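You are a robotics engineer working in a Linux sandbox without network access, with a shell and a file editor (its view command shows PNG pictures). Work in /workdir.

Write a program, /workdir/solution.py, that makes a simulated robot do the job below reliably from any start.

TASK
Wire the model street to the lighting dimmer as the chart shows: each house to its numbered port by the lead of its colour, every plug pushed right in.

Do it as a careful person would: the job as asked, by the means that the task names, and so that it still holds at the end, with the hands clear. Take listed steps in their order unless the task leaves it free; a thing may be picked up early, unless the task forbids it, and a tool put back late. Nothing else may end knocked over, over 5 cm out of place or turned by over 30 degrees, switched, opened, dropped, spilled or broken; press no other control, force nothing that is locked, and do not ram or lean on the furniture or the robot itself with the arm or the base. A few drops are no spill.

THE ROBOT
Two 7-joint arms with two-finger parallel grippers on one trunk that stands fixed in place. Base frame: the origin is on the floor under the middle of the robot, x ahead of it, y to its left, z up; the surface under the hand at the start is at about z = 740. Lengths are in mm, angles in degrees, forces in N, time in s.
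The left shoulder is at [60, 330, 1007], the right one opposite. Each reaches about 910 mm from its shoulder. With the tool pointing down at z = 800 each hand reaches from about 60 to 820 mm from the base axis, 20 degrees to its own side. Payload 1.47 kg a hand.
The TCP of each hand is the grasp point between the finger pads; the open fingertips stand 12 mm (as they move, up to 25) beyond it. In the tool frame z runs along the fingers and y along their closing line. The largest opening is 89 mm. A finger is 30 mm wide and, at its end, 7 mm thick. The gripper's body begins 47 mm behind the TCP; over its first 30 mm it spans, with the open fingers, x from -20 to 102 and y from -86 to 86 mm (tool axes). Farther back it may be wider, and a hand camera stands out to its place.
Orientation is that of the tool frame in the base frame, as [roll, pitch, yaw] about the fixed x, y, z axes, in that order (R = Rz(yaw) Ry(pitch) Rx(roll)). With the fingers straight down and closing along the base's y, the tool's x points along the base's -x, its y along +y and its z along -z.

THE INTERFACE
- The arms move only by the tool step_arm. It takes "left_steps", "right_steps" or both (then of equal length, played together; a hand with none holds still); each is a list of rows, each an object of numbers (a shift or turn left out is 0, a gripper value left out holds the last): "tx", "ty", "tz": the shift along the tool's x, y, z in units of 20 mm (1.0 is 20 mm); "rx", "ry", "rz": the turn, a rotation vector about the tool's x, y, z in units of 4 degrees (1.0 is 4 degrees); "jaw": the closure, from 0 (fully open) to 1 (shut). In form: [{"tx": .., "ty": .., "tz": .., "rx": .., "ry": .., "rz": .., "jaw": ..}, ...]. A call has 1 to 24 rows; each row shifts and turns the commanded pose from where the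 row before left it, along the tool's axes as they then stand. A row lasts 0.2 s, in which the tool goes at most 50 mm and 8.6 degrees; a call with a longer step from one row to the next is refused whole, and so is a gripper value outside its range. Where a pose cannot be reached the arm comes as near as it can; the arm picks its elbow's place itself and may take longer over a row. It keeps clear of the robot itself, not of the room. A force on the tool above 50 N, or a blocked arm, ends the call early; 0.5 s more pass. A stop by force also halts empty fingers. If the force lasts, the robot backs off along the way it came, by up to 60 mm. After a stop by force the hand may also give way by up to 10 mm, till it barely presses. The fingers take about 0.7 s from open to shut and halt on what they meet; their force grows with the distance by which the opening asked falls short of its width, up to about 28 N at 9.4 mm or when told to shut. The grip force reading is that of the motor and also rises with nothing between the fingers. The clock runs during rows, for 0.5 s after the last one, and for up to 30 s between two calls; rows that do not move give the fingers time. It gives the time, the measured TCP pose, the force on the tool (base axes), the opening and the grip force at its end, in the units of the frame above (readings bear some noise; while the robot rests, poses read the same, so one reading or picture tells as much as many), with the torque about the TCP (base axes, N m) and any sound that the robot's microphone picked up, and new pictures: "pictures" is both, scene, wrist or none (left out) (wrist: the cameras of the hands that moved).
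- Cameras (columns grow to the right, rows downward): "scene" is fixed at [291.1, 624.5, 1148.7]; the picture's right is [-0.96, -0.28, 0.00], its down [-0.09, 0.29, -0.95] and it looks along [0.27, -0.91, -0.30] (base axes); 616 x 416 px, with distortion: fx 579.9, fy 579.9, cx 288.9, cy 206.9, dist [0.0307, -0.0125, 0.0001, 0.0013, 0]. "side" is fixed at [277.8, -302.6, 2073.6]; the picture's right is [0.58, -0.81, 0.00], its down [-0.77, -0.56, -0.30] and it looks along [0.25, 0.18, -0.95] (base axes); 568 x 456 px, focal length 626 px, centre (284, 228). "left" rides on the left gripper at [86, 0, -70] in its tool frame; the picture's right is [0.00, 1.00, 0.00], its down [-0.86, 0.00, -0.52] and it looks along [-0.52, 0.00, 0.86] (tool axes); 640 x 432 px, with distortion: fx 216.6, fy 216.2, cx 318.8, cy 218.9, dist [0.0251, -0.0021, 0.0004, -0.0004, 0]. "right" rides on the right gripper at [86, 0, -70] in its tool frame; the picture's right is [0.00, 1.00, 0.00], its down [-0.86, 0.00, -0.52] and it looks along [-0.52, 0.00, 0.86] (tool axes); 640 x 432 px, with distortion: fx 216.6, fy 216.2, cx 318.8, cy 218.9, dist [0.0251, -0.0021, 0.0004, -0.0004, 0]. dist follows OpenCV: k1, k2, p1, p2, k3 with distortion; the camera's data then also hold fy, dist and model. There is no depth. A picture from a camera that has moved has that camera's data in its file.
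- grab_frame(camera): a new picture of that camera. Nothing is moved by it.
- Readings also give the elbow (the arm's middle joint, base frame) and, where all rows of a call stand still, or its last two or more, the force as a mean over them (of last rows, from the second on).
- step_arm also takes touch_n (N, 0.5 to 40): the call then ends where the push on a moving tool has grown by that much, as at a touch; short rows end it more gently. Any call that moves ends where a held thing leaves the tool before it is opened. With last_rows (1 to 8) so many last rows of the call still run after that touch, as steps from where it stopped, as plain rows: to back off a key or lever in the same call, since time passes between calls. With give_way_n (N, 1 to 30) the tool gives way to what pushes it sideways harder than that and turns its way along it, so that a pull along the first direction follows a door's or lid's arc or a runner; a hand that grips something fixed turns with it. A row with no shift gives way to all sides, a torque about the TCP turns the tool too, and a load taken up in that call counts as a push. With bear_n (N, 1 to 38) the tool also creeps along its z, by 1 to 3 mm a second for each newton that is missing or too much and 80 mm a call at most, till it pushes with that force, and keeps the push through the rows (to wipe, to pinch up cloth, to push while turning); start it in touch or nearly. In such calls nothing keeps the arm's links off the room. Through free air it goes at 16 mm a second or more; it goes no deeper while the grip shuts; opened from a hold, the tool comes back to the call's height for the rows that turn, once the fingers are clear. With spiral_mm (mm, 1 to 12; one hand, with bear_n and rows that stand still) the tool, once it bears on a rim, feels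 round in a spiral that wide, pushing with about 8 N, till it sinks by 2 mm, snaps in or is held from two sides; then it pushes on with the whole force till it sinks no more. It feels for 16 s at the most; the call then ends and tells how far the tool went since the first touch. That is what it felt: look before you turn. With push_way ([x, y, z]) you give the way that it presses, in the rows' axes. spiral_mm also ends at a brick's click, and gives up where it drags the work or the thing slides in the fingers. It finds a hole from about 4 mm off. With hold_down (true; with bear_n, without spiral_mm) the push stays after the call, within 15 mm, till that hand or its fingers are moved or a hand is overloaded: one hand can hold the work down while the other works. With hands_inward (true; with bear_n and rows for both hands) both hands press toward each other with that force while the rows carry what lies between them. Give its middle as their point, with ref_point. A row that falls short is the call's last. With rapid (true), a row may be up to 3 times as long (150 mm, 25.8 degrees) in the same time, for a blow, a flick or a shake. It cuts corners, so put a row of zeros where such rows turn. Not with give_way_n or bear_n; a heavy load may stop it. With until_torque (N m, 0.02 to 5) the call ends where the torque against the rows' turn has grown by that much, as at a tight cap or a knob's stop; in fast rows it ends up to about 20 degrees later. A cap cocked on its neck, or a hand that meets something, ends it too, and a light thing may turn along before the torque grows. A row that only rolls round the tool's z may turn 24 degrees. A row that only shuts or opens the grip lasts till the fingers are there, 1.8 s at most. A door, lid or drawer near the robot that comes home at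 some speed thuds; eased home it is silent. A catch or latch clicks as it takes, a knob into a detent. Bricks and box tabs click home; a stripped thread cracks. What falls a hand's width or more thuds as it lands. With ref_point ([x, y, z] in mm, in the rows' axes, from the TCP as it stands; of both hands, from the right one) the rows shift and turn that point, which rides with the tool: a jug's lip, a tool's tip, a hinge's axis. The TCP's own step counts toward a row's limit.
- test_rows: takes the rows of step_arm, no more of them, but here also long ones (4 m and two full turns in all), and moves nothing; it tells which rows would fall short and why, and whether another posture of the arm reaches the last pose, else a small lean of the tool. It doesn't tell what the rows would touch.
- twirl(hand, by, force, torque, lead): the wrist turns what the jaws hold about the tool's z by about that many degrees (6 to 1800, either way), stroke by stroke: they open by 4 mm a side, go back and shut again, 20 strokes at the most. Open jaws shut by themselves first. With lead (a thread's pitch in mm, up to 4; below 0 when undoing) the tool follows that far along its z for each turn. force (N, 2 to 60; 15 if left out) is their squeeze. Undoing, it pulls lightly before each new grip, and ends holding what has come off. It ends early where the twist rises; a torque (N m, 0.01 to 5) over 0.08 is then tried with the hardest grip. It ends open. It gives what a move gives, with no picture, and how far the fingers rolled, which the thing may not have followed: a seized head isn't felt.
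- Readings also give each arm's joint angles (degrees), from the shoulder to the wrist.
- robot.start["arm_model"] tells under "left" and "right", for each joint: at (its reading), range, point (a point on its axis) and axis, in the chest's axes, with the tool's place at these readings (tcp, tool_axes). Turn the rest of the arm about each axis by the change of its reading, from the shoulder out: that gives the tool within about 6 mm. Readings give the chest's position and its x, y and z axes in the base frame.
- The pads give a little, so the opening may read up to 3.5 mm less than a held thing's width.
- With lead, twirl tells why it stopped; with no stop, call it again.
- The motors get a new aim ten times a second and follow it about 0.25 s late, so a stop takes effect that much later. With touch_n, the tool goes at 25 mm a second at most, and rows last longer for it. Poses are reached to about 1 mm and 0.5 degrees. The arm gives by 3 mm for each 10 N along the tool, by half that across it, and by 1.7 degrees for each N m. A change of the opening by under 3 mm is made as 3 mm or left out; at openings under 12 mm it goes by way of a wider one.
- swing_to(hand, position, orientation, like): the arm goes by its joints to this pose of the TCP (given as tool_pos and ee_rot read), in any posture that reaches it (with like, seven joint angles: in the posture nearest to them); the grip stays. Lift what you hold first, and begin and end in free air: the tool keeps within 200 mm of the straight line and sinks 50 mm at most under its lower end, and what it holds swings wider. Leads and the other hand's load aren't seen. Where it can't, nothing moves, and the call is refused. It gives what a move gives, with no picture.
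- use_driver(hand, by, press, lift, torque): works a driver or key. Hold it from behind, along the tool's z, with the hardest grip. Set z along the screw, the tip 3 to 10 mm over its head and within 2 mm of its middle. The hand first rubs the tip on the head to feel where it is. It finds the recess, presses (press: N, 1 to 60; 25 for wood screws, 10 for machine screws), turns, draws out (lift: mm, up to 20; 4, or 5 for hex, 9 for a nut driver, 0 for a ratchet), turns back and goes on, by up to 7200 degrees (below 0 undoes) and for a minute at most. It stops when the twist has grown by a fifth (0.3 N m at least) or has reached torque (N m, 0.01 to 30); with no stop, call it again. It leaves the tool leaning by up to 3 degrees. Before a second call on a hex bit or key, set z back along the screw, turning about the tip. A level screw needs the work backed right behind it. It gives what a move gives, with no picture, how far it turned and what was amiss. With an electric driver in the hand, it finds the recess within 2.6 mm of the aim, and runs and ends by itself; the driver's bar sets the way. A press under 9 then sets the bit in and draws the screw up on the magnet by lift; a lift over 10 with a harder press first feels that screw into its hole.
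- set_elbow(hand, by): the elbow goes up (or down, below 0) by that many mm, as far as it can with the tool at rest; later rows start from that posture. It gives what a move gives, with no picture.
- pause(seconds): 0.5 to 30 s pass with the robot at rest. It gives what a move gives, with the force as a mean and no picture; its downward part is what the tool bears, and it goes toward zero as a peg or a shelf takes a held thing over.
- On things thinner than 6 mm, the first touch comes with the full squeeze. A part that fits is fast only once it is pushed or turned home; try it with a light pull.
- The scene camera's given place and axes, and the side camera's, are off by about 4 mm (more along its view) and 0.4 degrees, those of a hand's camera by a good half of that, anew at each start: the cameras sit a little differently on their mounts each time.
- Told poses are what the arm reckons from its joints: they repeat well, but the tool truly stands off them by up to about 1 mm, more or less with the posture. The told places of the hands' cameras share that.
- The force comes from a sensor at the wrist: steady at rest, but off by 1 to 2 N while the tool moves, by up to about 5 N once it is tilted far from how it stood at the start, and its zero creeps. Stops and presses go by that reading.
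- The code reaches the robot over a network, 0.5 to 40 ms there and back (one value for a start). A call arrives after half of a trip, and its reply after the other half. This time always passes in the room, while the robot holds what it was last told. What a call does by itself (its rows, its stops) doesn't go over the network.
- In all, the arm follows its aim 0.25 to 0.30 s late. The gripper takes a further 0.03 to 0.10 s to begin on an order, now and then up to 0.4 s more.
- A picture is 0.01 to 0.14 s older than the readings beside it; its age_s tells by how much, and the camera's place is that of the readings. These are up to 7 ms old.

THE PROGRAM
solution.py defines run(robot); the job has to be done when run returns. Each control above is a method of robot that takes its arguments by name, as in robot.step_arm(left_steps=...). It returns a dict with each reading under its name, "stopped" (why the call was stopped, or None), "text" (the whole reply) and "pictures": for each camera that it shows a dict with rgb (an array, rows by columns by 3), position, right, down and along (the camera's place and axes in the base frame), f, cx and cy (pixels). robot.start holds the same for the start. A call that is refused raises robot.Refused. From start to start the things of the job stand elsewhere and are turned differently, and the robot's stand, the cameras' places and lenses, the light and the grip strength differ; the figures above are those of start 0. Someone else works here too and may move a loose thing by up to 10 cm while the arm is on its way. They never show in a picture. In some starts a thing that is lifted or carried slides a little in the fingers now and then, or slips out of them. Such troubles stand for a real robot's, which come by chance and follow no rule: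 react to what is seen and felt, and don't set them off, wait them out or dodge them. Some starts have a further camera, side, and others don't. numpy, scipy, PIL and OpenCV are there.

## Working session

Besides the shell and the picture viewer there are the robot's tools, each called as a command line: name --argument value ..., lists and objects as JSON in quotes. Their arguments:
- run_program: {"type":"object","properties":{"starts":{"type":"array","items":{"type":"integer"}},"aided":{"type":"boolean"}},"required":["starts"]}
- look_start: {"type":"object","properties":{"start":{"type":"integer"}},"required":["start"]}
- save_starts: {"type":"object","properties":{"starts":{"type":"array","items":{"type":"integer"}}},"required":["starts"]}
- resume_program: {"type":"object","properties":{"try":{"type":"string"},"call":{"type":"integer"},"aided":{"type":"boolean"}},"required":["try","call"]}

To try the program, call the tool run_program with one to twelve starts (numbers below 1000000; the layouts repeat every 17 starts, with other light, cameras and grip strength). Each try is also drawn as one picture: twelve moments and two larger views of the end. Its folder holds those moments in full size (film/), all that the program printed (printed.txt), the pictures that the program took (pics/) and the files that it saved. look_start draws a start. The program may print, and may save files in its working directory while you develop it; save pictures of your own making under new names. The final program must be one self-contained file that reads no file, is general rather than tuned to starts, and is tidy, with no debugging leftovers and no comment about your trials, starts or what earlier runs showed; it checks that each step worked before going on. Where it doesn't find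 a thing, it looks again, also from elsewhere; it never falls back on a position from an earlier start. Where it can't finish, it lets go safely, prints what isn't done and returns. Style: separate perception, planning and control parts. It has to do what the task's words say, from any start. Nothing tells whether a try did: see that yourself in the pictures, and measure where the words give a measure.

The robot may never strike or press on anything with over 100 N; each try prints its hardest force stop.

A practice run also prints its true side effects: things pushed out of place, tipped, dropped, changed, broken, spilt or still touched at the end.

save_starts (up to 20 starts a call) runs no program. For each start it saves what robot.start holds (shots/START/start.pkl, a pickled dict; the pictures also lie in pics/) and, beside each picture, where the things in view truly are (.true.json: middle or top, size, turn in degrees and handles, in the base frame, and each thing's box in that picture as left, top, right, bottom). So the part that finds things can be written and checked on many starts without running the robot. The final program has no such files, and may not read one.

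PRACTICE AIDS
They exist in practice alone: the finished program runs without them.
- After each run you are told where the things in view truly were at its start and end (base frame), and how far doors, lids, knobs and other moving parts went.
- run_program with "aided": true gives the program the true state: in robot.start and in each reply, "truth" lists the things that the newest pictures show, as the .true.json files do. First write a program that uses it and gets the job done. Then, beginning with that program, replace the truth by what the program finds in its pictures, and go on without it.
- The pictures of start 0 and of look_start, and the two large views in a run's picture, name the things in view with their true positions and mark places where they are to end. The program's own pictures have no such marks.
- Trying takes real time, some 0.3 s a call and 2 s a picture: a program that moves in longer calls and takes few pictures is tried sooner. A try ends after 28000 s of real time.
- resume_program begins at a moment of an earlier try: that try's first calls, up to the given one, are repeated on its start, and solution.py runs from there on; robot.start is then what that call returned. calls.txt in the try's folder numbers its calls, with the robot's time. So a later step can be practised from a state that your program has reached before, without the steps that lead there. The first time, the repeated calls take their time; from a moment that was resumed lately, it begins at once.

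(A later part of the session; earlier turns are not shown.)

```bash
cd /workdir && cat src/b3_chart.py src/b4_plugs.py
```

```text
# ---- The chart ------------------------------------------------------------------------

def find_bars(mask):
    """The left and right ends of the largest straight, roughly level bars in a mask."""
    count, labels, stats, _ = cv2.connectedComponentsWithStats((mask > 0.5).astype(np.uint8))
    bars = []
    for index in 1 + np.argsort(-stats[1:count, cv2.CC_STAT_AREA])[:12]:
        pixels = np.argwhere(labels == index)[:, ::-1].astype(float)
        if len(pixels) < 60:
            break
        middle = pixels.mean(0)
        _, spread, ways = np.linalg.svd(pixels - middle, full_matrices=False)
        way = ways[0] * np.sign(ways[0, 0])
        if spread[0] > 7 * spread[1] and way[0] > 0.7:
            bars.append(middle + np.outer(np.percentile((pixels - middle) @ way, [1, 99]), way))
    return bars[:4]


def flatten_chart(view, pitch=40):
    """The chart seen square on, the colours of its rows, and the bars' ends in that picture."""
    masks = {colour: mask[::-1, ::-1] for colour, mask in view.colours.items()}  # the camera is upside down
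    grid = np.array([[(end, row) for end in (0, 1)] for row in range(len(masks))], float).reshape(-1, 2)
    fits = []
    for bars in itertools.product(*map(find_bars, masks.values())):
        order = np.argsort([bar[:, 1].mean() for bar in bars])
        ends = np.array(bars)[order].reshape(-1, 2)
        warp = cv2.findHomography(grid, ends)[0]
        if warp is not None:
            error = np.abs(cv2.perspectiveTransform(grid[None], warp)[0] - ends).max()
            fits.append((error, [list(masks)[i] for i in order], warp))
    if not fits or min(fit[0] for fit in fits) > 2.5:
        return None
    _, colours, warp = min(fits, key=lambda fit: fit[0])
    middle = np.array(view.grey.shape[::-1]) - 1 - view.middle
    sides = np.linalg.norm(np.vstack([(warp[:2] - np.outer(middle, warp[2])) / view.focal[:, None], warp[2]]), axis=0)
    length = int(np.clip(pitch * sides[0] / sides[1], 2 * pitch, 10 * pitch))
    to_grid = np.array([[1 / length, 0, -1], [0, 1 / pitch, -0.5], [0, 0, 1]])
    paper = np.where(view.clear > 0, view.rgb.max(2), 0)[::-1, ::-1]
    flat = cv2.warpPerspective(paper, warp @ to_grid, (3 * length, len(colours) * pitch),
                               flags=cv2.INTER_CUBIC | cv2.WARP_INVERSE_MAP)
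    return flat, colours, length


def ink_span(inked, start, gap):
    """The stretch of ink nearest to start, bridging gaps up to gap; None if it runs off the end."""
    places = np.flatnonzero(inked)
    if not len(places):
        return None
    stretches = np.split(places, 1 + np.flatnonzero(np.diff(places) > gap))
    nearest = min(stretches, key=lambda stretch: np.abs(stretch - start).min())
    return None if nearest[0] == 0 or nearest[-1] == len(inked) - 1 else (nearest[0], nearest[-1] + 1)


def cut_out_text(strip, start):
    """The text nearest to column start of a strip of paper, as ink with a blank margin."""
    ink = np.clip(1 - strip / np.percentile(strip[:, max(0, start - 40):start + 40], 85), 0, 1)
    height = len(strip)
    columns = ink_span(ink[height // 7:-height // 7].max(0) > 0.25, start, height // 5)
    lines = columns and ink_span(ink[:, slice(*columns)].max(1) > 0.3, height // 2, 1)
    if not lines or lines[1] - lines[0] < height / 5:
        return None
    text = ink[lines[0] - 1:lines[1] + 1, max(0, columns[0] - 4):columns[1] + 4]
    return np.pad(np.maximum(text, 0.05), ((3, 3), (3, 3)), constant_values=0.05).astype(np.float32)


def read_chart(view):
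    """For each lead's colour, the pictures of the texts left and right of its bar; or None."""
    chart = flatten_chart(view)
    if chart is None:
        return None
    flat, colours, length = chart
    texts = {colour: (cut_out_text(strip[:, :length - 4], length - 4), cut_out_text(strip[:, 2 * length + 4:], 0))
             for colour, strip in zip(colours, np.split(flat, len(colours)))}
    return texts if all(text is not None for pair in texts.values() for text in pair) else None


def label_picture(views, socket):
    """The face above a socket, from the view that shows it best; half a millimetre a pixel."""
    plane = face_grid(socket, np.arange(-32, 32.1, 0.5), np.arange(31, 7.4, -0.5))

    def sharpness(view):
        corners = view.project(plane[[0, 0, -1, -1], [0, -1, -1, 0]]).astype(np.float32)
        return cv2.contourArea(corners) * view.sample(view.clear, plane).mean() ** 20

    view = max(views, key=sharpness)
    return view.sample(view.grey, plane)


def likeness(text, label):
    """How well a text from the chart matches the middle of a label, at the best size."""
    best = -1.0
    for height, stretch in itertools.product(np.geomspace(16, len(label), 14), (0.88, 1.0, 1.13)):
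        width = round(height * stretch * text.shape[1] / len(text))
        if width < label.shape[1]:
            template = cv2.resize(text, (width, round(height)), interpolation=cv2.INTER_AREA)
            first = max(0, (label.shape[1] - width) // 2 - 7)
            best = max(best, cv2.matchTemplate(label[:, first:first + width + 14], template, cv2.TM_CCOEFF_NORMED).max())
    return best


def match_texts(texts, labels):
    """Which label each text names, the mean likeness, and the lead over the next best reading."""
    table = np.array([[likeness(text, label) for label in labels] for text in texts])
    readings = sorted(((table[range(len(texts)), order].sum(), order)
                       for order in itertools.permutations(range(len(labels)), len(texts))), reverse=True)
    return readings[0][1], readings[0][0] / len(texts), readings[0][0] - readings[1][0]


def find_wiring(texts, rows, views):
    """For each lead's colour, its house's socket and its port; None unless the reading is clear."""
    labels = [[label_picture(views, socket) for socket in row] for row in rows]
    readings = []
    for sides in ((0, 1), (1, 0)):
        matches = [match_texts([pair[end] for pair in texts.values()], labels[side]) for end, side in enumerate(sides)]
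        readings.append((min(match[1] for match in matches), sides, matches))
    fit, sides, matches = max(readings)
    if fit < 0.65 or min(match[2] for match in matches) < 0.15:
        return None
    return {colour: [rows[side][match[0][index]] for side, match in zip(sides, matches)]
            for index, colour in enumerate(texts)}


# ---- Plugs and cords ------------------------------------------------------------------

LYING_Z = TABLE_Z + BODY_RADIUS
CIRCLE = np.column_stack([f(np.linspace(0, 2 * np.pi, 12, endpoint=False)) for f in (np.cos, np.sin)])
BODY = ((BODY_FRONT, BODY_RADIUS), (BODY_BACK, BODY_RADIUS))
BOOT = ((BODY_BACK, BOOT_RADII[1]), (BOOT_END, BOOT_RADII[0]))
CORD_STUB = ((BOOT_END, CORD_RADIUS), (BOOT_END - 6, CORD_RADIUS))


def outside_by(view, plug, pixels, parts=(BODY, BOOT, CORD_STUB)):
    """How many pixels each pixel lies outside the plug's outline; below 0 inside."""
    axis = plug.axis
    side = unit(np.cross(axis, view.position - plug.centre))
    circle = CIRCLE @ [side, np.cross(side, axis)]
    along, radius = np.array(parts).transpose(2, 0, 1)[..., None, None]
    distances = []
    for rim in view.project(plug.centre + along * axis + radius * circle).reshape(len(parts), -1, 2):
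        outline = rim[cv2.convexHull(rim.astype(np.float32), returnPoints=False)[:, 0]]
        normals = (np.roll(outline, -1, 0) - outline)[:, ::-1] * [1, -1]
        normals /= np.linalg.norm(normals, axis=1, keepdims=True) + 1e-9
        distances.append((pixels @ normals.T - (outline * normals).sum(1)).max(1))
    return np.min(distances, 0)


def pixels_around(view, plug, margin):
    """The pixels within about margin mm of the plug's outline."""
    scale = view.focal[0] / max(view.depth(plug.centre), 30)
    ends = view.project(plug.point([BOOT_END - 6, BODY_FRONT]))
    reach, size = 2 * (BODY_RADIUS + margin) * scale, view.grey.shape[::-1]
    low, high = np.clip([ends.min(0) - reach, ends.max(0) + reach], 0, size).astype(int)
    pixels = np.mgrid[low[0]:high[0], low[1]:high[1]].reshape(2, -1).T
    return pixels[outside_by(view, plug, pixels) < margin * scale]


def fit_outline(view, model, spread, margins):
    """The plug model(values) whose outline fits the view best, for values within about spread of zero.

    Each pass looks at so many mm around the outline. What fingers or other leads hide is left out.
    """
    values, spread = np.zeros(len(spread)), np.array(spread, float)
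    colour = model(values).colour
    for margin in margins:
        pixels = pixels_around(view, model(values), margin)
        cover, weight = (layer[pixels[:, 1], pixels[:, 0]] for layer in (view.colours[colour], view.unhidden[colour]))

        def misfit(trial):
            inside = 0.5 - 0.5 * np.tanh(outside_by(view, model(trial), pixels))
            return np.concatenate([weight * (inside - cover), trial / spread])

        values = least_squares(misfit, values, loss="soft_l1", f_scale=0.3, xtol=1e-3, ftol=1e-3, max_nfev=15).x
    plug = model(values)
    plug.quality = plug_quality(view, plug)
    return plug


def strip(centre, heading, along, across):
    """A level grid of points about a centre, at these distances along and across a heading."""
    return centre + np.outer(along, direction(heading))[:, None] + np.outer(across, direction(heading + 90))


def plug_quality(view, plug):
    """About 1 for a plug in full sight: a coloured body and boot with free sides, and a bright pin.

    A bunch of cords is told from it by going on where the pin should be.
    """
    def read(layer, along, across):
        return view.sample(layer, strip(plug.centre, plug.heading, along, across))

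    def filled(along, across):
        weight = read(view.unhidden[plug.colour], along, across)
        return ((read(cover, along, across) * weight).mean() + 0.05) / (0.95 * weight.mean() + 0.1)

    cover, sides = view.colours[plug.colour], (-1, 1)
    body = sorted(filled(np.arange(8) + back, side * np.arange(1.5, 5)) for back in (-14, -6, 2) for side in sides)
    boot = filled(np.arange(BOOT_END - 5, BODY_BACK - 4), [-1, 0, 1])
    pin = read(view.shine, np.arange(BODY_FRONT + 4, PIN_TIP - 1), [-1, 0, 1]).mean()
    beside = [read(cover, np.arange(BOOT_END, BODY_FRONT), side * np.arange(9, 13)).mean() for side in sides]
    going_on = np.sort(read(cover, np.arange(17, 32, 2), np.arange(-13, 14)).sum(1))[1] / (4 * CORD_RADIUS)
    hidden = 1 - read(view.unhidden[plug.colour], np.arange(BODY_BACK, BODY_FRONT), np.arange(-5, 6)).mean()
    return (0.65 * np.mean(body[:3]) + 0.2 * boot + 0.25 * pin
            - min(beside) - 0.1 * max(beside) - 0.4 * min(going_on, 1) - 0.5 * hidden ** 4)


def fit_lying(view, guess):
    def model(v):
        return Plug(guess.colour, np.array([*guess.centre[:2] + v[:2], LYING_Z]), wrap(guess.heading + v[2]))
    return fit_outline(view, model, (5, 5, 15), margins=(4, 2.5))


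def fit_seated(view, colour, socket):
    """Fit a plug in a socket; also gives the gap between its body and the face."""
    def model(v):
        return Socket(socket.centre + v[1] * socket.left, socket.heading).plug(colour, gap=v[0])
    plug = fit_outline(view, model, (8, 1), margins=(9, 4))
    return plug, (socket.centre - plug.point(BODY_FRONT)) @ socket.inward


def without_plugs(view, cover, plugs, margin=1.5):
    """A colour cover with these plugs rubbed out."""
    cover = cover.copy()
    for plug in plugs:
        pixels = pixels_around(view, plug, margin)
        cover[pixels[:, 1], pixels[:, 0]] = 0
    return cover


def around(point, reach):
    """The square area about a point, as its low and high corner."""
    return point[:2] - reach, point[:2] + reach


def table_grid(low, high, z, step=1.0):
    xs, ys = np.arange(low[0], high[0], step), np.arange(low[1], high[1], step)
    return np.dstack(np.broadcast_arrays(xs[:, None], ys[None], z))


def plug_filters(heading, step):
    """Filters for the colour and for the shine of a plug seen from above with this heading."""
    x, y = np.mgrid[-20:21, -20:21] * step
    way = direction(heading)
    along, across = x * way[0] + y * way[1], np.abs(y * way[0] - x * way[1])
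    body = (along > BODY_BACK) & (along < BODY_FRONT) & (across < BODY_RADIUS)
    boot = (along > BOOT_END) & (along <= BODY_BACK) & (across < BOOT_RADII[0])
    pin = (along > BODY_FRONT + 2) & (along < PIN_TIP) & (across < PIN_RADIUS)
    around = (along > BOOT_END) & (along < BODY_FRONT + 8) & (across < 12) & ((across > 8) | (along > BODY_FRONT + 3))
    return np.float32(0.8 * body / body.sum() + 0.2 * boot / boot.sum() - 0.6 * around / around.sum()), np.float32(0.3 * pin / pin.sum())


def guess_lying(view, colour, area, known):
    """Rough places of plugs of a colour in an area (low corner, high corner), best first."""
    step, headings = 1.5, np.arange(-180, 180, 10)
    grid = table_grid(area[0] - 30, area[1] + 30, LYING_Z, step)
    cover = np.maximum(without_plugs(view, view.colours[colour], known), 0.35 * view.other_colours(colour))
    plans = view.sample(cover, grid), view.sample(view.shine, grid)
    answers = np.array([sum(cv2.filter2D(plan, -1, kernel, borderType=cv2.BORDER_CONSTANT)
                            for plan, kernel in zip(plans, plug_filters(heading, step))) for heading in headings])
    answers *= np.all((area[0] < grid[..., :2]) & (grid[..., :2] < area[1]), -1)
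    peaks = np.argwhere((answers > 0.5) & (answers == maximum_filter(answers, (3, 5, 5), mode="wrap")))
    guesses = [Plug(colour, grid[i, j], headings[k]) for k, i, j in sorted(peaks, key=lambda peak: -answers[tuple(peak)])[:60]]
    for guess in guesses:
        guess.quality = plug_quality(view, guess)
    return sorted(guesses, key=lambda guess: -guess.quality)


def apart(view, plug, others):
    """Whether the plug's body shows at another place of the picture than those of the others."""
    def body(of):
        return view.project(of.point([-10, -2, 6])) * view.depth(plug.centre) / view.focal[0]
    return all(np.linalg.norm(body(other) - body(plug)[:, None], axis=2).min() > 9 for other in others)


def may_be_buried(view, plug):
    """Whether a plug may lie here under cords: some of its colour shows, and little bare table."""
    body = strip(plug.centre, plug.heading, np.arange(BODY_BACK + 1, BODY_FRONT - 1), np.arange(-4, 5))
    own = view.sample(view.colours[plug.colour], body)
    return own.mean() > 0.04 and (view.sample(view.unhidden[plug.colour], body) * (1 - own)).mean() < 0.35


def find_lying(view, colour, area, seated, most, seen_before):
    """The loose plugs of a colour in an area; failing that, those seen before that cords may hide by now."""
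    plugs = []
    for guess in guess_lying(view, colour, area, seated):
        if guess.quality > 0.5 and len(plugs) < most and apart(view, guess, seated + plugs):
            fitted = fit_lying(view, guess)
            plug = fitted if fitted.quality > guess.quality - 0.08 else guess
            if plug.quality > 0.58 and apart(view, plug, seated):
                plugs.append(plug)
    for plug in seen_before:
        if plug.colour == colour and len(plugs) < most and apart(view, plug, plugs) and may_be_buried(view, plug):
            plugs.append(fit_lying(view, plug) if view.depth(plug.centre) < 200 else plug)
    return plugs


def cord_stretches(view, colour, area):
    """Points and headings on a lead's cord in an area, with a cost that is low where it lies straight and free."""
    grid = table_grid(*area, TABLE_Z + CORD_RADIUS, 3)
    own, headings = view.colours[colour], np.arange(-180, 0, 15)
    taken = np.maximum(own, 1 - view.unhidden[colour])
    middle, sides = (np.array([strip(0, heading, np.arange(-15, 16, 3), across).reshape(-1, 3) for heading in headings])
                     for across in ([0], [-16, -13, -10, -7, 7, 10, 13, 16]))
    for point in grid[view.sample(own, grid) > 0.5]:
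        costs = 10 * (1 - view.sample(own, point + middle).mean(1)) + 40 * view.sample(taken, point + sides).mean(1)
        yield point, headings[costs.argmin()], costs.min()


CORD_STEP = 5.0


def trace_cord(view, plug, length=90.0):
    """Points along the cord from the plug's boot, CORD_STEP apart, as far as it can be followed."""
    cover = cv2.GaussianBlur(np.maximum(view.colours[plug.colour], 0.4 * view.other_colours(plug.colour)), (0, 0), 1.0)
    points, heading, blind = [plug.point(BOOT_END)], plug.heading + 180, 0
    turns, ahead = np.arange(-24, 25, 3.0), np.arange(2.0, 16, 2)
    while len(points) * CORD_STEP <= length and blind < 4:
        angles = np.radians(heading + turns[:, None] * (0.8 + ahead / 25))
        probes = points[-1] + ahead[:, None] * np.dstack([np.cos(angles), np.sin(angles), 0 * angles])
        probes[..., 2] = TABLE_Z + CORD_RADIUS + 4 * 0.8 ** len(points)
        heading += turns[(view.sample(cover, probes).mean(1) - 0.1 * (turns / 24) ** 2).argmax()]
        points.append(np.array([*(points[-1] + CORD_STEP * direction(heading))[:2], probes[0, 0, 2]]))
        blind = 0 if view.sample(view.colours[plug.colour], points[-1][None])[0] > 0.3 else blind + 1
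    return np.array(points[:len(points) - blind])


class LeadEnd:
    """A loose plug with the first stretch of its cord, and the clutter of other cords around them.

    A station is a distance along it from the plug's middle, negative toward the cord.
    """

    def __init__(self, view, plug):
        self.view, self.plug, self.cord = view, plug, trace_cord(view, plug)
        self.last_station = BOOT_END - CORD_STEP * (len(self.cord) - 1)
        own = without_plugs(view, view.colours[plug.colour], [plug], margin=2.5)
        for point in self.point(np.arange(self.last_station, BOOT_END)):
            radius = (CORD_RADIUS + 2.5) * view.focal[0] / view.depth(point)
            cv2.circle(own, np.round(view.project(point)).astype(int).tolist(), int(np.ceil(radius)), 0.0, -1)
        self.clutter = np.maximum(own, view.other_colours(plug.colour))

    def point(self, station):
        known = np.vstack([self.cord[::-1], self.plug.point(100.0)])
        stations = [*np.linspace(self.last_station, BOOT_END, len(self.cord)), 100.0]
        return np.stack([np.interp(station, stations, values) for values in known.T], -1)

    def heading(self, station):
        return heading_of(self.point(station + 12) - self.point(station - 12))

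    def cord_length(self, centre, heading, along, across):
        """About how many mm of other cords lie in a strip on either side of a line; what isn't seen counts too."""
        offsets = np.arange(*across) + 0.5
        points = strip(centre, heading, np.arange(*along), [*offsets, *-offsets])
        return self.view.sample(self.clutter, points, outside=0.2).sum() / (2 * CORD_RADIUS)

    def covered_stations(self):
        """Where other cords run over the plug."""
        stations = np.arange(BOOT_END, PIN_TIP)
        points = strip(self.plug.centre + BODY_RADIUS / 2 * UP, self.plug.heading, stations, np.arange(-2, 3))
        return stations[self.view.sample(self.clutter, points).mean(1) > 0.25]
```

```bash
cd /workdir && cat src/c1_arm.py src/c2_room.py src/c3_grasps.py
```

```text
# ======================================================================================
# Planning
# ======================================================================================

def lack(value, wanted, scale):
    """A cost that grows as a value falls short of what is wanted."""
    return (np.maximum(0, wanted - value) / scale) ** 2


class Arm:
    """The arm's kinematics, worked for many postures at once."""

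    LEVER = 300.0  # mm that weigh as much as one radian
    TIGHT, UNSAFE = 100.0, 1000.0  # strains of postures that leave little room, and none

    def __init__(self, start, hand):
        model = start["arm_model"][hand]
        origin, chest = np.array(start["chest position"]), np.array(start["chest axes"])
        self.zero = np.array(model["at"])
        self.limits = np.array(model["range"])
        self.points = np.array(model["point"]) @ chest + origin
        self.axes = unit(np.array(model["axis"]) @ chest)
        self.tcp = np.array(model["tcp"]) @ chest + origin
        self.tool = (np.array(model["tool_axes"]) @ chest).T

    def forward(self, joints):
        """TCP, tool axes, and a point on and the direction of each joint's axis."""
        count = len(joints)
        vectors = np.radians(joints - self.zero)[..., None] * self.axes
        turns = Rotation.from_rotvec(vectors.reshape(-1, 3)).as_matrix().reshape(count, 7, 3, 3)
        turn, shift = np.tile(np.eye(3), (count, 1, 1)), np.zeros((count, 3))
        points, axes = np.empty((2, count, 7, 3))
        for j in range(7):
            points[:, j] = turn @ self.points[j] + shift
            axes[:, j] = turn @ self.axes[j]
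            turn = turn @ turns[:, j]
            shift = points[:, j] - turn @ self.points[j]
        return turn @ self.tcp + shift, turn @ self.tool, points, axes

    def converge(self, joints, poses, rounds):
        """Least-motion steps toward the poses, as the robot takes them. Also gives the misses."""
        wanted = orientation(poses)
        for _ in range(rounds):
            tcp, tool, points, axes = self.forward(joints)
            twist = Rotation.from_matrix(wanted @ tool.transpose(0, 2, 1)).as_rotvec()
            error = np.hstack([(poses[..., :3] - tcp) / self.LEVER, twist])
            jacobian = np.dstack([np.cross(axes, tcp[:, None] - points) / self.LEVER, axes])
            gram = jacobian.transpose(0, 2, 1) @ jacobian + 1e-4 * np.eye(6)
            step = np.degrees(jacobian @ np.linalg.solve(gram, error[..., None]))[..., 0]
            joints = joints + step / np.maximum(1, np.abs(step).max(1, keepdims=True) / 25)
        return joints, np.linalg.norm(error, axis=1) * self.LEVER

    def postures(self, pose):
        """Elbow-up postures that reach the pose, with the elbow swung to various sides."""
        seeds = np.array([[-side * 0.6, 30, side, 100, -side * 0.3, 60, roll]
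                          for side in range(-120, 121, 12) for roll in (-90, 90)], float)
        joints, miss = self.converge(seeds, np.tile(pose, (len(seeds), 1)), 30)
        joints = wrap(joints[miss < 1])
        _, distinct = np.unique(np.round(joints / 8), axis=0, return_index=True)
        return joints[distinct]

    def follow(self, joints, paths):
        """The joints along each path of poses, and the worst miss on it."""
        track, worst = [], np.zeros(len(joints))
        for step in range(paths.shape[1]):
            joints, miss = self.converge(joints, paths[:, step], 3)
            track.append(joints)
            worst = np.maximum(worst, miss)
        return np.stack(track, 1), worst

    def strain(self, joints, wall):
        """Cost of postures: near a joint's end, stretched, elbow low, or near the wall at y = wall."""
        flat = joints.reshape(-1, 7)
        _, _, points, axes = self.forward(flat)
        ys, hinge = points[..., 1], axes[:, 3, 1]
        elbow_housing = ys[:, 3] - 122 * hinge - 50 * np.sqrt(np.maximum(0, 1 - hinge ** 2))
        room = np.min([elbow_housing, ys[:, 2] - 60, ys[:, 3] - 60, ys[:, 5] - 100], 0) - wall
        margin = np.minimum(flat - self.limits[:, 0], self.limits[:, 1] - flat).min(1)
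        cost = self.TIGHT * ((margin < 4) | (room < 14)) + self.UNSAFE * ((margin < 1) | (room < 2))
        cost += lack(margin, 16, 6) + lack(room, 40, 20)
        cost += lack(points[:, 3, 2], 1130, 50) + lack(flat[:, 3], 60, 15) + lack(flat[:, 5], 25, 10)
        cost += lack(-np.abs(flat[:, 0]), -80, 20) + (flat[:, 4] / 90) ** 2
        return cost.reshape(joints.shape[:-1])

    def worst_strain(self, tracks, wall):
        """The worst strain on each track of postures; an unsafe posture may always be left."""
        strains = self.strain(tracks, wall)
        return strains.max(-1) - self.UNSAFE * (strains[..., 0] >= self.UNSAFE)


def gripper_points(opening):
    """Points on the outside of the gripper, its camera and the wrist (tool frame)."""
    half, tip = opening / 2, fingertip_depth(opening)
    knuckle = 55.5 + 0.7 * half
    finger = [(half, tip), (half + 7, tip), (half + 7, tip - 13), (half + 13.5, tip - 13), (half + 13.5, tip - 33)]
    outlines = [((-15, -5, 5, 15), finger), ((-9, 9), [finger[-1], (knuckle, -38), (knuckle, -60)]),
                ((-20, 31), [(0, -45), (52, -45)]), ((-60, 45), [(0, -75), (40, -75), (40, -112)]),
                ((64, 108), [(0, -57), (22, -57)]), ((-45, 45), [(45, -150), (45, -200)])]
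    return np.array([(x, side * y, z) for xs, corners in outlines for a, b in zip(corners, corners[1:])
                     for y, z in np.linspace(a, b, 2 + int(np.hypot(*np.subtract(a, b)) / 10))
                     for x in xs for side in (-1, 1)])


class Room:
    """What the robot has to keep clear of: a wall on its right, the things around the sockets, and plugs."""

    def __init__(self, wall, rows=(), plugs=()):
        self.wall, self.rows, self.plugs = wall, rows, plugs
        # A block is a frame and two corners in it: ahead, to the left, up.
        self.blocks = [(Socket(plug.centre, plug.heading), (BODY_BACK if plug.centre[2] <= LYING_Z else BOOT_END, -5, -6),
                        (BODY_FRONT, 5, 5)) for plug in plugs]
        for row in rows:
            right = -np.linalg.norm(row[0].centre - row[-1].centre) - 45
            self.blocks += [(row[0], (0, right, -99), (200, 45, 30)),      # the box
                            (row[0], (27, right, -99), (200, 45, 92)),     # what may stand on it
                            (row[0], (100, -999, -99), (200, 999, 330))]   # the boards behind

    def with_plugs(self, plugs):
        return Room(self.wall, self.rows, plugs)

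    @property
    def sockets(self):
        return [socket for row in self.rows for socket in row]

    @property
    def inward(self):
        return unit(np.mean([socket.inward for socket in self.sockets], 0))

    @property
    def middle(self):
        return middle_of(self.sockets)

    @property
    def area(self):
        """The low and high corner of the part of the table where the leads lie."""
        front = max(socket.centre[0] for socket in self.sockets)
        return np.array([front - 290, self.wall]), np.array([front, self.sockets[0].centre[1] + 140])

    def standoff(self, points):
        """How far points lie in front of the faces."""
        return np.min([(row[0].centre - points) @ row[0].inward for row in self.rows], 0)

    def clearance(self, tcp, tool, opening):
        """The gripper's distance from the nearest obstacle, for many places at once."""
        points = tcp[..., None, :] + gripper_points(opening) @ np.swapaxes(tool, -1, -2)
        nearest = points[..., 1] - self.wall
        for socket, low, high in self.blocks:
            local = (points - socket.centre) @ np.array([socket.inward, socket.left, UP]).T
            beyond = np.maximum(low - local, local - high)
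            nearest = np.minimum(nearest, np.linalg.norm(np.maximum(beyond, 0), axis=-1) + np.minimum(beyond.max(-1), 0))
        return nearest.min(-1)

    def clearance_at(self, poses, opening):
        poses = np.asarray(poses)
        return self.clearance(poses[..., :3], orientation(poses), opening)


# ---- Ways for the arm -----------------------------------------------------------------

TRAVEL_Z, RISEN_Z, CARRY_Z = TABLE_Z + 205, TABLE_Z + 160, TABLE_Z + 90


def at_height(pose, z):
    return shifted(pose, (z - pose[2]) * UP)


@dataclass
class Plan:
    """A route of poses for the hand; for plugging in, also where and how."""
    route: list
    cost: float = 0.0
    socket: Socket = None
    lean: float = 0.0
    turn: float = 0.0


@dataclass
class Way:
    cost: float
    turn: float            # to the route's first pose in a straight move, turning by this much,
    posture: np.ndarray    # or, if this is not None, by a swing into this posture


def plan_ways(arm, room, joints, start, plans):
    """The safe ways to the first pose of some plans, which all begin alike; the best for any of them first."""
    first, steps = plans[0].route[0], 16
    short = wrap(first[3] - start[3])
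    turns = np.array([short, short - np.copysign(360, short)])
    straight = np.array([np.linspace(make_pose(start[:3], first[3] - turn, *start[4:]), first, steps) for turn in turns])
    tracks, misses = arm.follow(np.tile(joints, (2, 1)), straight)
    postures = arm.postures(first)
    tracks = np.vstack([tracks, np.linspace(joints, postures, steps, axis=1)])
    tcp, tool = arm.forward(tracks[:, 2::2].reshape(-1, 7))[:2]
    clearance = room.clearance(tcp, tool, FULL_OPENING).reshape(len(tracks), -1).min(1)
    least = min(0, room.clearance_at(start, FULL_OPENING) - 5)  # a tight place may always be left
    safe = (arm.worst_strain(tracks, room.wall) < Arm.UNSAFE) & (clearance > least)

    def onward(plan):
        path = densify(plan.route, stride=70, turn=20)
        track, missed = arm.follow(tracks[:, -1], np.tile(path, (len(tracks), 1, 1)))
        return plan.cost + arm.strain(track, room.wall).max(1) + (missed / 4) ** 2

    costs = 0.4 * arm.strain(tracks[:, 2:], room.wall).max(1) + lack(clearance, 15, 4) + np.min([*map(onward, plans)], 0)
    costs += np.concatenate([np.abs(turns) / 300 + (misses / 4) ** 2, 1.2 + np.abs(postures - joints).max(1) / 300])
    return [Way(costs[i], turns[i % 2], postures[i - 2] if i >= 2 else None) for i in costs.argsort() if safe[i]]


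# ---- Grasps ---------------------------------------------------------------------------

WORK_OPENING = 24.0

# Stations at which a lead can be pinched, and how wide it is there. The first two suit plugging in.
PINCHES = {-8: 12, -13: 12, -21: 12, 3: 12, 15: 12, 29: 3.5, -33: 7, -45: 4, -58: 4, -71: 4, -84: 4, -97: 4}


@dataclass
class Grasp:
    pose: np.ndarray
    opening: float            # on the way down
    width: float              # of what the fingers should find
    cost: float
    firm: bool = False        # good for pushing the plug home; else only for moving it to a better place
    by_touch: bool = True     # go down till the fingertips rest on something
    lifts: bool = True        # holds the plug off the table
    escape: float = 0.0       # how far to slide it along its length first, out from under other cords
    shut_to: float = 0.0      # the opening asked of the fingers as they grip

    @property
    def kind(self):
        return self.width, self.by_touch


def escape_for(station, covered, firm):
    """The slide that frees a plug pinched at this station from the cords over it, and a cost."""
    ahead, behind = covered[covered > station], covered[covered < station]
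    if len(ahead):
        return ahead.min() - PIN_TIP - 10, 0.5 + 2 * (ahead.min() < BODY_BACK)
    return (behind.max() + 40, 1.5) if len(behind) and not firm else (0.0, 0.0)


def side_grasps(end):
    """The lead between the fingers, which lean to keep off a face or stay high to clear cords."""
    covered, reach = end.covered_stations(), (-FINGER_HALF_WIDTH - 2, FINGER_HALF_WIDTH + 2)
    for (station, width), spare in itertools.product(PINCHES.items(), (12, 6)):
        if station < BOOT_END and station - FINGER_HALF_WIDTH < end.last_station:
            continue
        centre, heading, opening = end.point(station), end.heading(station), width + spare
        over = end.cord_length(centre, heading, reach, (0, width / 2 + 1))
        beside = end.cord_length(centre, heading, reach, (width / 2 + 1, opening / 2 + FINGER_THICKNESS + 1))
        on_body = width == 2 * BODY_RADIUS
        for lean, raised in [(lean, 0) for lean in range(-25, 26, 5) if on_body or not lean] + [(0, 4.6)] * on_body:
            tipping = np.radians(abs(lean))
            depth = (centre[2] - TABLE_Z - raised - (width / 2 + FINGER_THICKNESS) * np.sin(tipping)) / np.cos(tipping)
            pose = backed_off(make_pose(centre, heading, 0, lean), fingertip_depth(width) - depth)
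            deep = not raised and (depth > 1.2 or not on_body)
            firm = deep and station in (-8, -13) and over + beside < 4
            escape, cost = escape_for(station, covered, firm)
            cost += over / 1.5 + (2.5 + beside / 20 if raised else beside / 1.5)
            cost += abs(station + 8) / 30 + 0.3 * (spare < 12) + (lean / 15) ** 2
            if abs(lean) <= 10 or spare < 12:
                yield Grasp(pose, opening, width, cost, firm, not raised, deep, escape)


def end_grasps(end):
    """The body pinched lengthwise from above, which gets at a plug that lies right along a face."""
    plug, middle, length = end.plug, (BODY_BACK + BODY_FRONT) / 2, BODY_FRONT - BODY_BACK
    clutter = end.cord_length(plug.point(middle), plug.heading, (-25, 25), (0, 8)) / 3
    for side, askew, pitch, overlap in itertools.product((-90, 90), (0, -8, 8), (0, 12), (9, 5, 2)):
        pose = make_pose(plug.point(middle) + 3.3 * UP, wrap(plug.heading + side + askew), pitch)
        pose = shifted(pose, orientation(pose) @ [FINGER_HALF_WIDTH - overlap, 0, -fingertip_depth(length)])
        cost = 3 + clutter + (9 - overlap) / 3 + abs(askew) / 5 + pitch / 24
        yield Grasp(pose, length + 7, length, cost, lifts=False, shut_to=length - 4)


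def plug_grasps(end):
    return [*side_grasps(end), *end_grasps(end)]


def cord_grasps(view, colour, area, anchors):
    """Pinches of a lead anywhere on its cord, best far from where it is plugged in."""
    z = TABLE_Z + fingertip_depth(2 * CORD_RADIUS)
    return [Grasp(at_height(make_pose(point, heading), z), 20, 2 * CORD_RADIUS,
                  cost + sum(lack(np.linalg.norm(point - anchor.centre), 280, 60) for anchor in anchors))
            for point, heading, cost in cord_stretches(view, colour, area)]


def choose_grasp(grasps, room, tried, heading=None):
    """The best grasp (near a heading) that has room and is unlike those tried in vain; or None."""
    grasps = [grasp for grasp in grasps if heading is None or abs(wrap(grasp.pose[3] - heading)) < 35]
    for grasp in grasps:
        gaps = [np.abs(wrap(other.pose - grasp.pose)).max() for other in tried if other.kind == grasp.kind]
        grasp.cost += 3 * sum(gap < 9 for gap in gaps)
        if not grasp.firm:
            grasp.cost += 6 + 1.5 * max(0, sum(gap < 70 for gap in gaps) - 1)
    best = None
    for grasp in sorted(grasps, key=lambda grasp: grasp.cost):
        if best is not None and grasp.cost >= best.cost:
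            break
        clearance = room.clearance_at([backed_off(grasp.pose, d) for d in (0, 12, 25, 40, 70)], grasp.opening).min()
        grasp.cost += lack(clearance, 9, 4)
        if grasp.escape and room.clearance_at(escaped(grasp.pose, grasp), grasp.width) < 4:
            grasp.escape, grasp.cost = 0.0, grasp.cost + 3
        if clearance > 2.5 and (best is None or grasp.cost < best.cost):
            best = grasp
    return best


def escaped(pose, grasp):
    return shifted(pose, grasp.escape * direction(grasp.pose[3]))


def viewpoint_above(grasp, room):
    """A pose that has the camera as low and as nearly straight over a grasp as there is room for."""
    tips, heading = backed_off(grasp.pose, -fingertip_depth(grasp.width))[:3], grasp.pose[3]
    offers = np.array(list(itertools.product((66, 44, 22, 0, -30), (70, 95, 125, 155))))
    poses = [make_pose(tips + ahead * direction(heading) + (up + 25) * UP, heading) for ahead, up in offers]
    return poses[np.argmin(lack(room.clearance_at(poses, WORK_OPENING), 14, 3) + offers @ [-1 / 30, 1 / 60])]


def shift_to_free_spot(end, plug, room, anchor, dragged=False, trailing=False):
    """The shift that brings a plug clear of cords, faces and other plugs, within reach of its anchor.

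    A dragged plug should meet nothing on the way, and one that trails on its cord cannot be pushed.
    """
    shifts = table_grid((-132, -132), (133, 133), 0, 6).reshape(-1, 3)
    spots, (low, high) = plug.centre * [1, 1, 0] + LYING_Z * UP + shifts, room.area

    def clutter(centres, along, across):
        patch = strip(0, plug.heading, np.arange(*along, 2.0), np.arange(-across, across + 1, 2.0)).reshape(-1, 3)
        return end.view.sample(end.clutter, centres[:, None] + patch, outside=0.1).sum(1)

    def crowding(centres, wanted):
        cost = 0
        for other in room.plugs:
            gaps = np.linalg.norm((centres[:, None] - other.point([-15, 0, 12, 25]))[..., :2], axis=2).min(1)
            cost = cost + lack(gaps, wanted + 0.6 * (other.centre[2] - LYING_Z), 6)
        return cost

    distance, standoff = np.linalg.norm(shifts, axis=1), room.standoff(spots)
    cost = distance / 40 + lack(distance, 15, 8) + crowding(spots, 36)
    cost += clutter(spots, (-30, 28), 20) / 5 + clutter(spots, (-38, 36), 28) / 40
    cost += lack(standoff, 70, 25) + lack(standoff, 36, 3) + lack(-standoff, -200, 10)
    cost += lack(spots[:, 1], low[1] + 150, 15) + lack(-spots[:, 1], 110 - high[1], 15)
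    if anchor is not None:
        cost += lack(-np.linalg.norm(spots - anchor, axis=1), -330, 15)
    if dragged:
        way = [spots - part * shifts for part in (0.2, 0.4, 0.6, 0.8)]
        cost += distance / 60 + sum(clutter(centres, (-24, 24), 10) / 15 + crowding(centres, 20) for centres in way)
    if trailing:
        cost += lack(-shifts @ plug.axis, -10, 10)
    return shifts[cost.argmin()]


# ---- Carrying and plugging in ---------------------------------------------------------

# A hold is where the plug's middle lies in the tool frame, as x and z.
USUAL_HOLD = np.array([-8.0, 19.5])
SHOULDER_HOLD = np.array([BODY_BACK - FINGER_HALF_WIDTH, 18.0])
PIN_LENGTH = PIN_TIP - BODY_FRONT


def pin_in_tool(hold):
    return np.array([hold[0] - PIN_TIP, 0, hold[1]])


def plugging_pose(socket, hold, lean, depth):
    """The pose that puts the held plug straight before a socket, its tip so deep in it."""
    pose = make_pose(socket.centre + depth * socket.inward, socket.heading, 0, lean)
    return shifted(pose, -orientation(pose) @ pin_in_tool(hold))


def clear_of_faces(pose, room):
    return shifted(pose, min(0, room.standoff(pose[:3]) - 65) * room.inward)


def lifting_poses(grasp_pose, room):
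    """Up from a grasp, to upright at the height for carrying and clear of the faces."""
    lifted = backed_off(grasp_pose, 40)
    return [lifted, at_height(clear_of_faces(make_pose(lifted[:3], lifted[3]), room), CARRY_Z)]


def rising_poses(pose, room):
    """Up from the work with empty fingers, without turning."""
    lifted, clear = lifting_poses(pose, room)
    return [lifted, make_pose([*clear[:2], RISEN_Z], *pose[3:])]


def staging_pose(socket, lean, heading):
    """Where a carried plug arrives before its socket; heading tells which way round it turned."""
    pose = at_height(plugging_pose(socket, USUAL_HOLD, lean, -70), CARRY_Z - 12)
    pose[3] = heading + wrap(pose[3] - heading)
    return pose


def sliding_poses(pose, grasp, shift):
    """A short way for what the fingers pinch: out from under other cords first, then over them if it may lift."""
    start = escaped(shifted(pose, 1.3 * UP), grasp)
    hop = 16 * grasp.lifts * UP
    return [start, shifted(start, hop), shifted(start, hop + shift), shifted(start, shift + hop / 4)]


def drawing_poses(pose, room):
    """High up with a pinched cord, so that its loose end comes out from wherever it is, and over the open table."""
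    top = at_height(pose, RISEN_Z - 10)
    return [top, shifted(top, min(0, room.standoff(top[:3]) - 200) * room.inward)]


def sliding_plan(grasp, shift, room):
    poses = sliding_poses(grasp.pose, grasp, shift)
    return Plan([grasp.pose, *poses, *rising_poses(poses[-1], room)])


def plugging_plans(grasp, socket, room):
    """Each way of bringing a grasped plug to a socket.

    Plugs that still lie close under the socket would be harder to get at afterwards, which counts against it.
    """
    in_the_way = sum(lack(np.linalg.norm((plug.centre - socket.centre + 20 * socket.inward)[:2]), 110, 45)
                     for plug in room.plugs if plug.centre[2] <= LYING_Z)
    short, lifted = wrap(socket.heading - grasp.pose[3]), lifting_poses(escaped(grasp.pose, grasp), room)[1]
    for lean, turn in itertools.product((0, 10, -10, -20), (short, short - np.copysign(360, short))):
        stage = staging_pose(socket, lean, grasp.pose[3] + turn)
        home = make_pose(plugging_pose(socket, USUAL_HOLD, lean, PIN_LENGTH + 10)[:3], *stage[3:])
        cost = in_the_way + np.linalg.norm((stage - grasp.pose)[:3]) / 200 + (turn / 180) ** 2 + abs(lean) / 15
        yield Plan([grasp.pose, lifted, stage, home, *rising_poses(home, room)], cost, socket, lean, turn)
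```

```bash
cd /workdir && cat src/d1_hand.py src/d2_moves.py
```

```text
# ======================================================================================
# Control
# ======================================================================================

def make_row(shift, turn=(0, 0, 0)):
    """A row for step_arm from a shift and a rotation vector in the tool frame."""
    return dict(zip(("tx", "ty", "tz", "rx", "ry", "rz"), map(float, [*np.divide(shift, 20), *np.divide(turn, 4)])))


def closure(opening):
    return float(np.clip(1 - opening / FULL_OPENING, 0, 1))


class Hand:
    """One arm with its gripper and camera."""

    def __init__(self, robot, side):
        self.robot, self.side, self.state = robot, side, robot.start
        self.wall = -np.inf  # the y that the arm has to stay left of
        self.arm = Arm(robot.start, side)
        self.mount, self.white = CAMERA_MOUNT, np.ones(3)
        self.heard = ""

    def reading(self, name):
        return np.array(self.state[f"{self.side}_{name}"], float)

    @property
    def axes(self):
        return Rotation.from_euler("xyz", self.reading("ee_rot"), degrees=True).as_matrix()

    @property
    def pose(self):
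        return pose_from_axes(self.reading("tool_pos"), self.axes)

    @property
    def joints(self):
        return self.reading("joint angles")

    @property
    def opening(self):
        return float(self.reading("opening"))

    def run_rows(self, rows, **options):
        """Play the rows; tells whether they were stopped early."""
        for first in range(0, len(rows), 24):
            self.state = self.robot.step_arm(**{f"{self.side}_steps": rows[first:first + 24]}, **options)
            self.heard += str(self.state.get("heard", ""))
            if self.state["stopped"]:
                return True
        return False

    def path(self, waypoints, stride, turn=7.5):
        """Poses from where the hand is through the waypoints."""
        start = self.pose
        start[3] = waypoints[0][3] + wrap(start[3] - waypoints[0][3])
        return densify([start, *waypoints], stride, turn)

    def strain_on(self, waypoints):
        """The arm's worst strain on a straight way through the poses."""
        track, miss = self.arm.follow(self.joints[None], self.path(waypoints, 45, 20)[None])
        return self.arm.worst_strain(track[0], self.wall) + min(miss[0] / 4, 15) ** 2

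    def move(self, *waypoints, **manner):
        """Go through the poses, if the arm has room for that; tells whether the move was stopped early."""
        if self.strain_on(waypoints) >= Arm.UNSAFE:
            raise Trouble("the arm has no room for this move")
        return self.go_through(waypoints, **manner)

    def go_through(self, waypoints, stride=45.0, opening=None, settle=1, **options):
        poses = self.path(waypoints, stride)
        axes = orientation(poses[:-1])
        shifts = np.einsum("nij,ni->nj", axes, np.diff(poses[:, :3], axis=0))
        turns = Rotation.from_matrix(axes.transpose(0, 2, 1) @ orientation(poses[1:])).as_rotvec(degrees=True)
        rows = [make_row(shift, turn) for shift, turn in zip(shifts, turns)]
        if opening is not None:
            rows[0]["jaw"] = closure(opening)
        return self.run_rows(rows + [{}] * settle, **options)

    def set_opening(self, opening):
        self.run_rows([{"jaw": closure(opening)}])

    def swing(self, pose, joints):
        """Go to a pose by the joints, into the posture nearest to these; tells whether the robot found a way."""
        angles = Rotation.from_matrix(orientation(pose)).as_euler("xyz", degrees=True)
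        try:
            self.state = self.robot.swing_to(hand=self.side, position=pose[:3].tolist(),
                                             orientation=angles.tolist(), like=joints.tolist())
        except self.robot.Refused:
            return False
        return True

    def picture(self):
        """A new picture, with the TCP, the tool's axes and the opening at which it is taken."""
        image = self.robot.grab_frame(camera=self.side)["pictures"][self.side]
        return image, self.reading("tool_pos"), self.axes, self.opening

    def view(self, picture):
        return View(*picture, self.mount, self.white)

    def look(self):
        return self.view(self.picture())


def set_out(hand, room, plans):
    """Go through free air to the first pose of some plans, in a posture that suits one of them. Gives the cost."""
    start, goal = hand.pose, plans[0].route[0]
    for way in plan_ways(hand.arm, room, hand.joints, start, plans)[:10]:
        if way.posture is None:
            start[3] = goal[3] - way.turn
            hand.move(*np.linspace(start, goal, 4)[1:])
        elif not hand.swing(goal, way.posture):
            continue
        if hand.state["stopped"] or np.linalg.norm((hand.pose - goal)[:3]) > 15:
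            raise Trouble("the arm did not get to where it should")
        return way.cost
    raise Trouble("the arm found no way")


def travel(hand, room, *route, later=()):
    """Go through free air along a route of poses, in a posture that suits all of it and the later poses."""
    set_out(hand, room, [Plan([*route, *later])])
    if len(route) > 1 and hand.move(*route[1:]):
        raise Trouble("the arm met something on its way")


def rise(hand, room):
    """Draw back along the fingers and go up to the height for travelling, minding any pull on them."""
    def go_up(*first):
        """Straight up, unless turning or going aside on the way is much easier on the arm."""
        top = rising_poses(hand.pose, room)[1]
        changes = np.array([(0, aside, 0, turn, 0, 0) for aside in (0, 70) for turn in (0, 30, -30, 60, -60)])
        costs = [hand.strain_on([*first, top + change]) + 3 * change.any() + np.abs(change).sum() / 30 for change in changes]
        return not hand.go_through([*first, top + changes[np.argmin(costs)]], stride=20, touch_n=6, settle=0)

    if hand.pose[2] > RISEN_Z - 5 or go_up(*[backed_off(hand.pose, 40)] * int(hand.pose[2] < CARRY_Z)):
        return
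    for twist in (0, 120, -120, -120, 120, 120):
        # A cord hangs on a finger: go the way it pulls till it is slack, and unwind it.
        pull = unit(hand.reading("wrist_force") * [1, 1, 0] + 1e-6)
        slack = make_pose(hand.pose[:3] + 35 * pull, hand.pose[3])
        slack = at_height(clear_of_faces(slack, room), max(slack[2] - 50, CARRY_Z - 20))
        unwinding = [slack, slack + [0, 0, 0, twist, 0, 0]]
        if hand.strain_on(unwinding) < Arm.UNSAFE:
            hand.move(*unwinding, touch_n=10, opening=WORK_OPENING)
            if go_up():
                return
    raise Stuck("a cord is caught on the fingers")


def grip(hand, grasp):
    """From above a grasp, feel down to it and shut the fingers. Tells whether they got all the way down."""
    above = backed_off(grasp.pose, (hand.pose - grasp.pose)[2] / -orientation(grasp.pose)[2, 2])
    if hand.move(above, backed_off(grasp.pose, 40), backed_off(grasp.pose, 16), stride=25, opening=grasp.opening):
        raise Trouble("the fingers met something above the plug")
    hand.move(backed_off(grasp.pose, -3 * grasp.by_touch), stride=2, touch_n=3)
    shortfall = (grasp.pose - hand.pose)[:3] @ hand.axes[:, 2]
    if shortfall > (6 if grasp.by_touch and grasp.width > 2 * CORD_RADIUS else 3):
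        raise Trouble("the fingers landed on something")
    sinking = (grasp.opening - grasp.width) / 2 * np.tan(np.radians(abs(grasp.pose[5])))  # the lower tip rises as it shuts
    hand.run_rows([{"tz": sinking / 20}, {"jaw": closure(grasp.shut_to)}, {}])
    if not max(1, grasp.width - 7) < hand.opening < grasp.width + 3:
        raise Trouble("the fingers do not hold what they should")
    return shortfall < 2.5


def holds_plug(hand):
    """Whether the fingers are shut on a plug's body and nothing else."""
    return abs(hand.opening - 2 * BODY_RADIUS + 0.5) < 1.8


def carry(hand, *waypoints):
    """Move a held plug, stopping as soon as its cord pulls."""
    stopped = hand.move(*waypoints, stride=20, touch_n=8)
    if stopped:
        hand.run_rows([{}] * 3)
    if not holds_plug(hand):
        raise Trouble("the plug has slipped from the fingers")
    if stopped:
        raise Trouble("the cord has caught on something")


def slide(hand, grasp, shift):
    hand.move(*sliding_poses(hand.pose, grasp, shift), stride=8, touch_n=8)


def draw_out(hand, room):
    """Pull a lead out by its pinched cord, as far as it comes freely, and lower it again."""
    hand.move(*drawing_poses(hand.pose, room), stride=20, touch_n=6)
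    hand.move(at_height(hand.pose, TABLE_Z + 50), stride=20, touch_n=10)


def lay_down(hand, shift):
    """Lower the held plug to the table, this far from where it is, and stop as it touches."""
    down = at_height(make_pose(hand.pose[:3] + shift, hand.pose[3]), TABLE_Z + fingertip_depth(hand.opening) - 3)
    if not hand.move(at_height(down, max(hand.pose[2], down[2] + 25)), at_height(down, down[2] + 18), stride=20, touch_n=10):
        hand.move(down, stride=2.5, touch_n=3)


class Plugging:
    """One plug being pushed into one socket, by feel. Begin it with the hand touching nothing."""

    def __init__(self, hand, socket, hold, lean):
        self.hand, self.socket, self.hold, self.lean = hand, socket, hold, lean
        self.rest_force = hand.reading("wrist_force")
        self.veer = 0.35 * UP  # shift across for each mm pushed that makes up for the way the arm bends
        hand.heard = ""

    def pose(self, depth):
        return plugging_pose(self.socket, self.hold, self.lean, depth)

    @property
    def tip(self):
        return self.hand.pose[:3] + self.hand.axes @ pin_in_tool(self.hold)

    @property
    def depth(self):
        return (self.tip - self.socket.centre) @ self.socket.inward

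    @property
    def force(self):
        return self.hand.reading("wrist_force") - self.rest_force

    @property
    def push(self):
        return -self.force @ self.socket.inward

    @property
    def snapped(self):
        return "snap" in self.hand.heard

    def find_hole(self):
        """Bring the pin into the socket's mouth, feeling round for it if it meets the rim."""
        self.hand.move(self.pose(-6), self.pose(10), stride=3, touch_n=5)
        for reach in (3, 6):
            if self.depth < 4:
                way = (self.socket.inward @ self.hand.axes).tolist()
                self.hand.run_rows([{}] * 3, bear_n=8, spiral_mm=reach, push_way=way)
        if self.depth < 4:
            raise Trouble("the pin did not find the hole")

    def step(self, wanted_push):
        """One step toward a push, giving way to side forces and keeping the plug straight."""
        hand, socket = self.hand, self.socket
        advance = np.clip(0.4 * (wanted_push - self.push), -6, 2.5)
        giving = np.clip(0.15 * self.force @ socket.left, -1, 1) * socket.left + np.clip(0.2 * self.force[2], -1.5, 1.5) * UP
        self.veer = np.clip(self.veer + 0.06 * max(advance, 0) * giving, -0.6, 0.6)
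        shift = advance * (socket.inward + self.veer) + giving
        turn = 0.7 * Rotation.from_matrix(hand.axes.T @ orientation(self.pose(0))).as_rotvec(degrees=True)
        hand.run_rows([make_row(shift @ hand.axes, np.clip(turn, -2, 2))], ref_point=pin_in_tool(self.hold).tolist())

    def press(self, most):
        """Push till the plug snaps in, slides in the fingers or takes the most force; then ease off.

        After the snap it is pushed on firmly against its stop. Tells whether it is home.
        """
        for _ in range(12):
            if self.snapped or self.push > most or self.depth > PIN_LENGTH + 2.5:
                break
            self.step(most + 4)
        bottomed = self.hold is SHOULDER_HOLD and self.push > 25 and abs(self.depth - PIN_LENGTH) < 2.7
        firm, stop = np.clip(self.push + 9, 22, most), self.depth + 3.5
        for _ in range(6):
            if self.snapped and self.push < firm and self.depth < stop:
                self.step(firm + 5)
        for _ in range(6):
            if self.push > 3:
                self.step(0)
        return self.snapped or bottomed

    def press_on_shoulder(self):
        """Push a plug that is part way in by the back of its body, where it cannot slide."""
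        self.hand.set_opening(20)
        self.hold = SHOULDER_HOLD
        if self.hand.move(self.pose(3), stride=5, touch_n=6):
            return False
        self.hand.set_opening(2 * BOOT_RADII[1] + 1.5)
        self.hand.move(self.pose(PIN_LENGTH + 4), stride=2, touch_n=5)
        return self.press(38)
```

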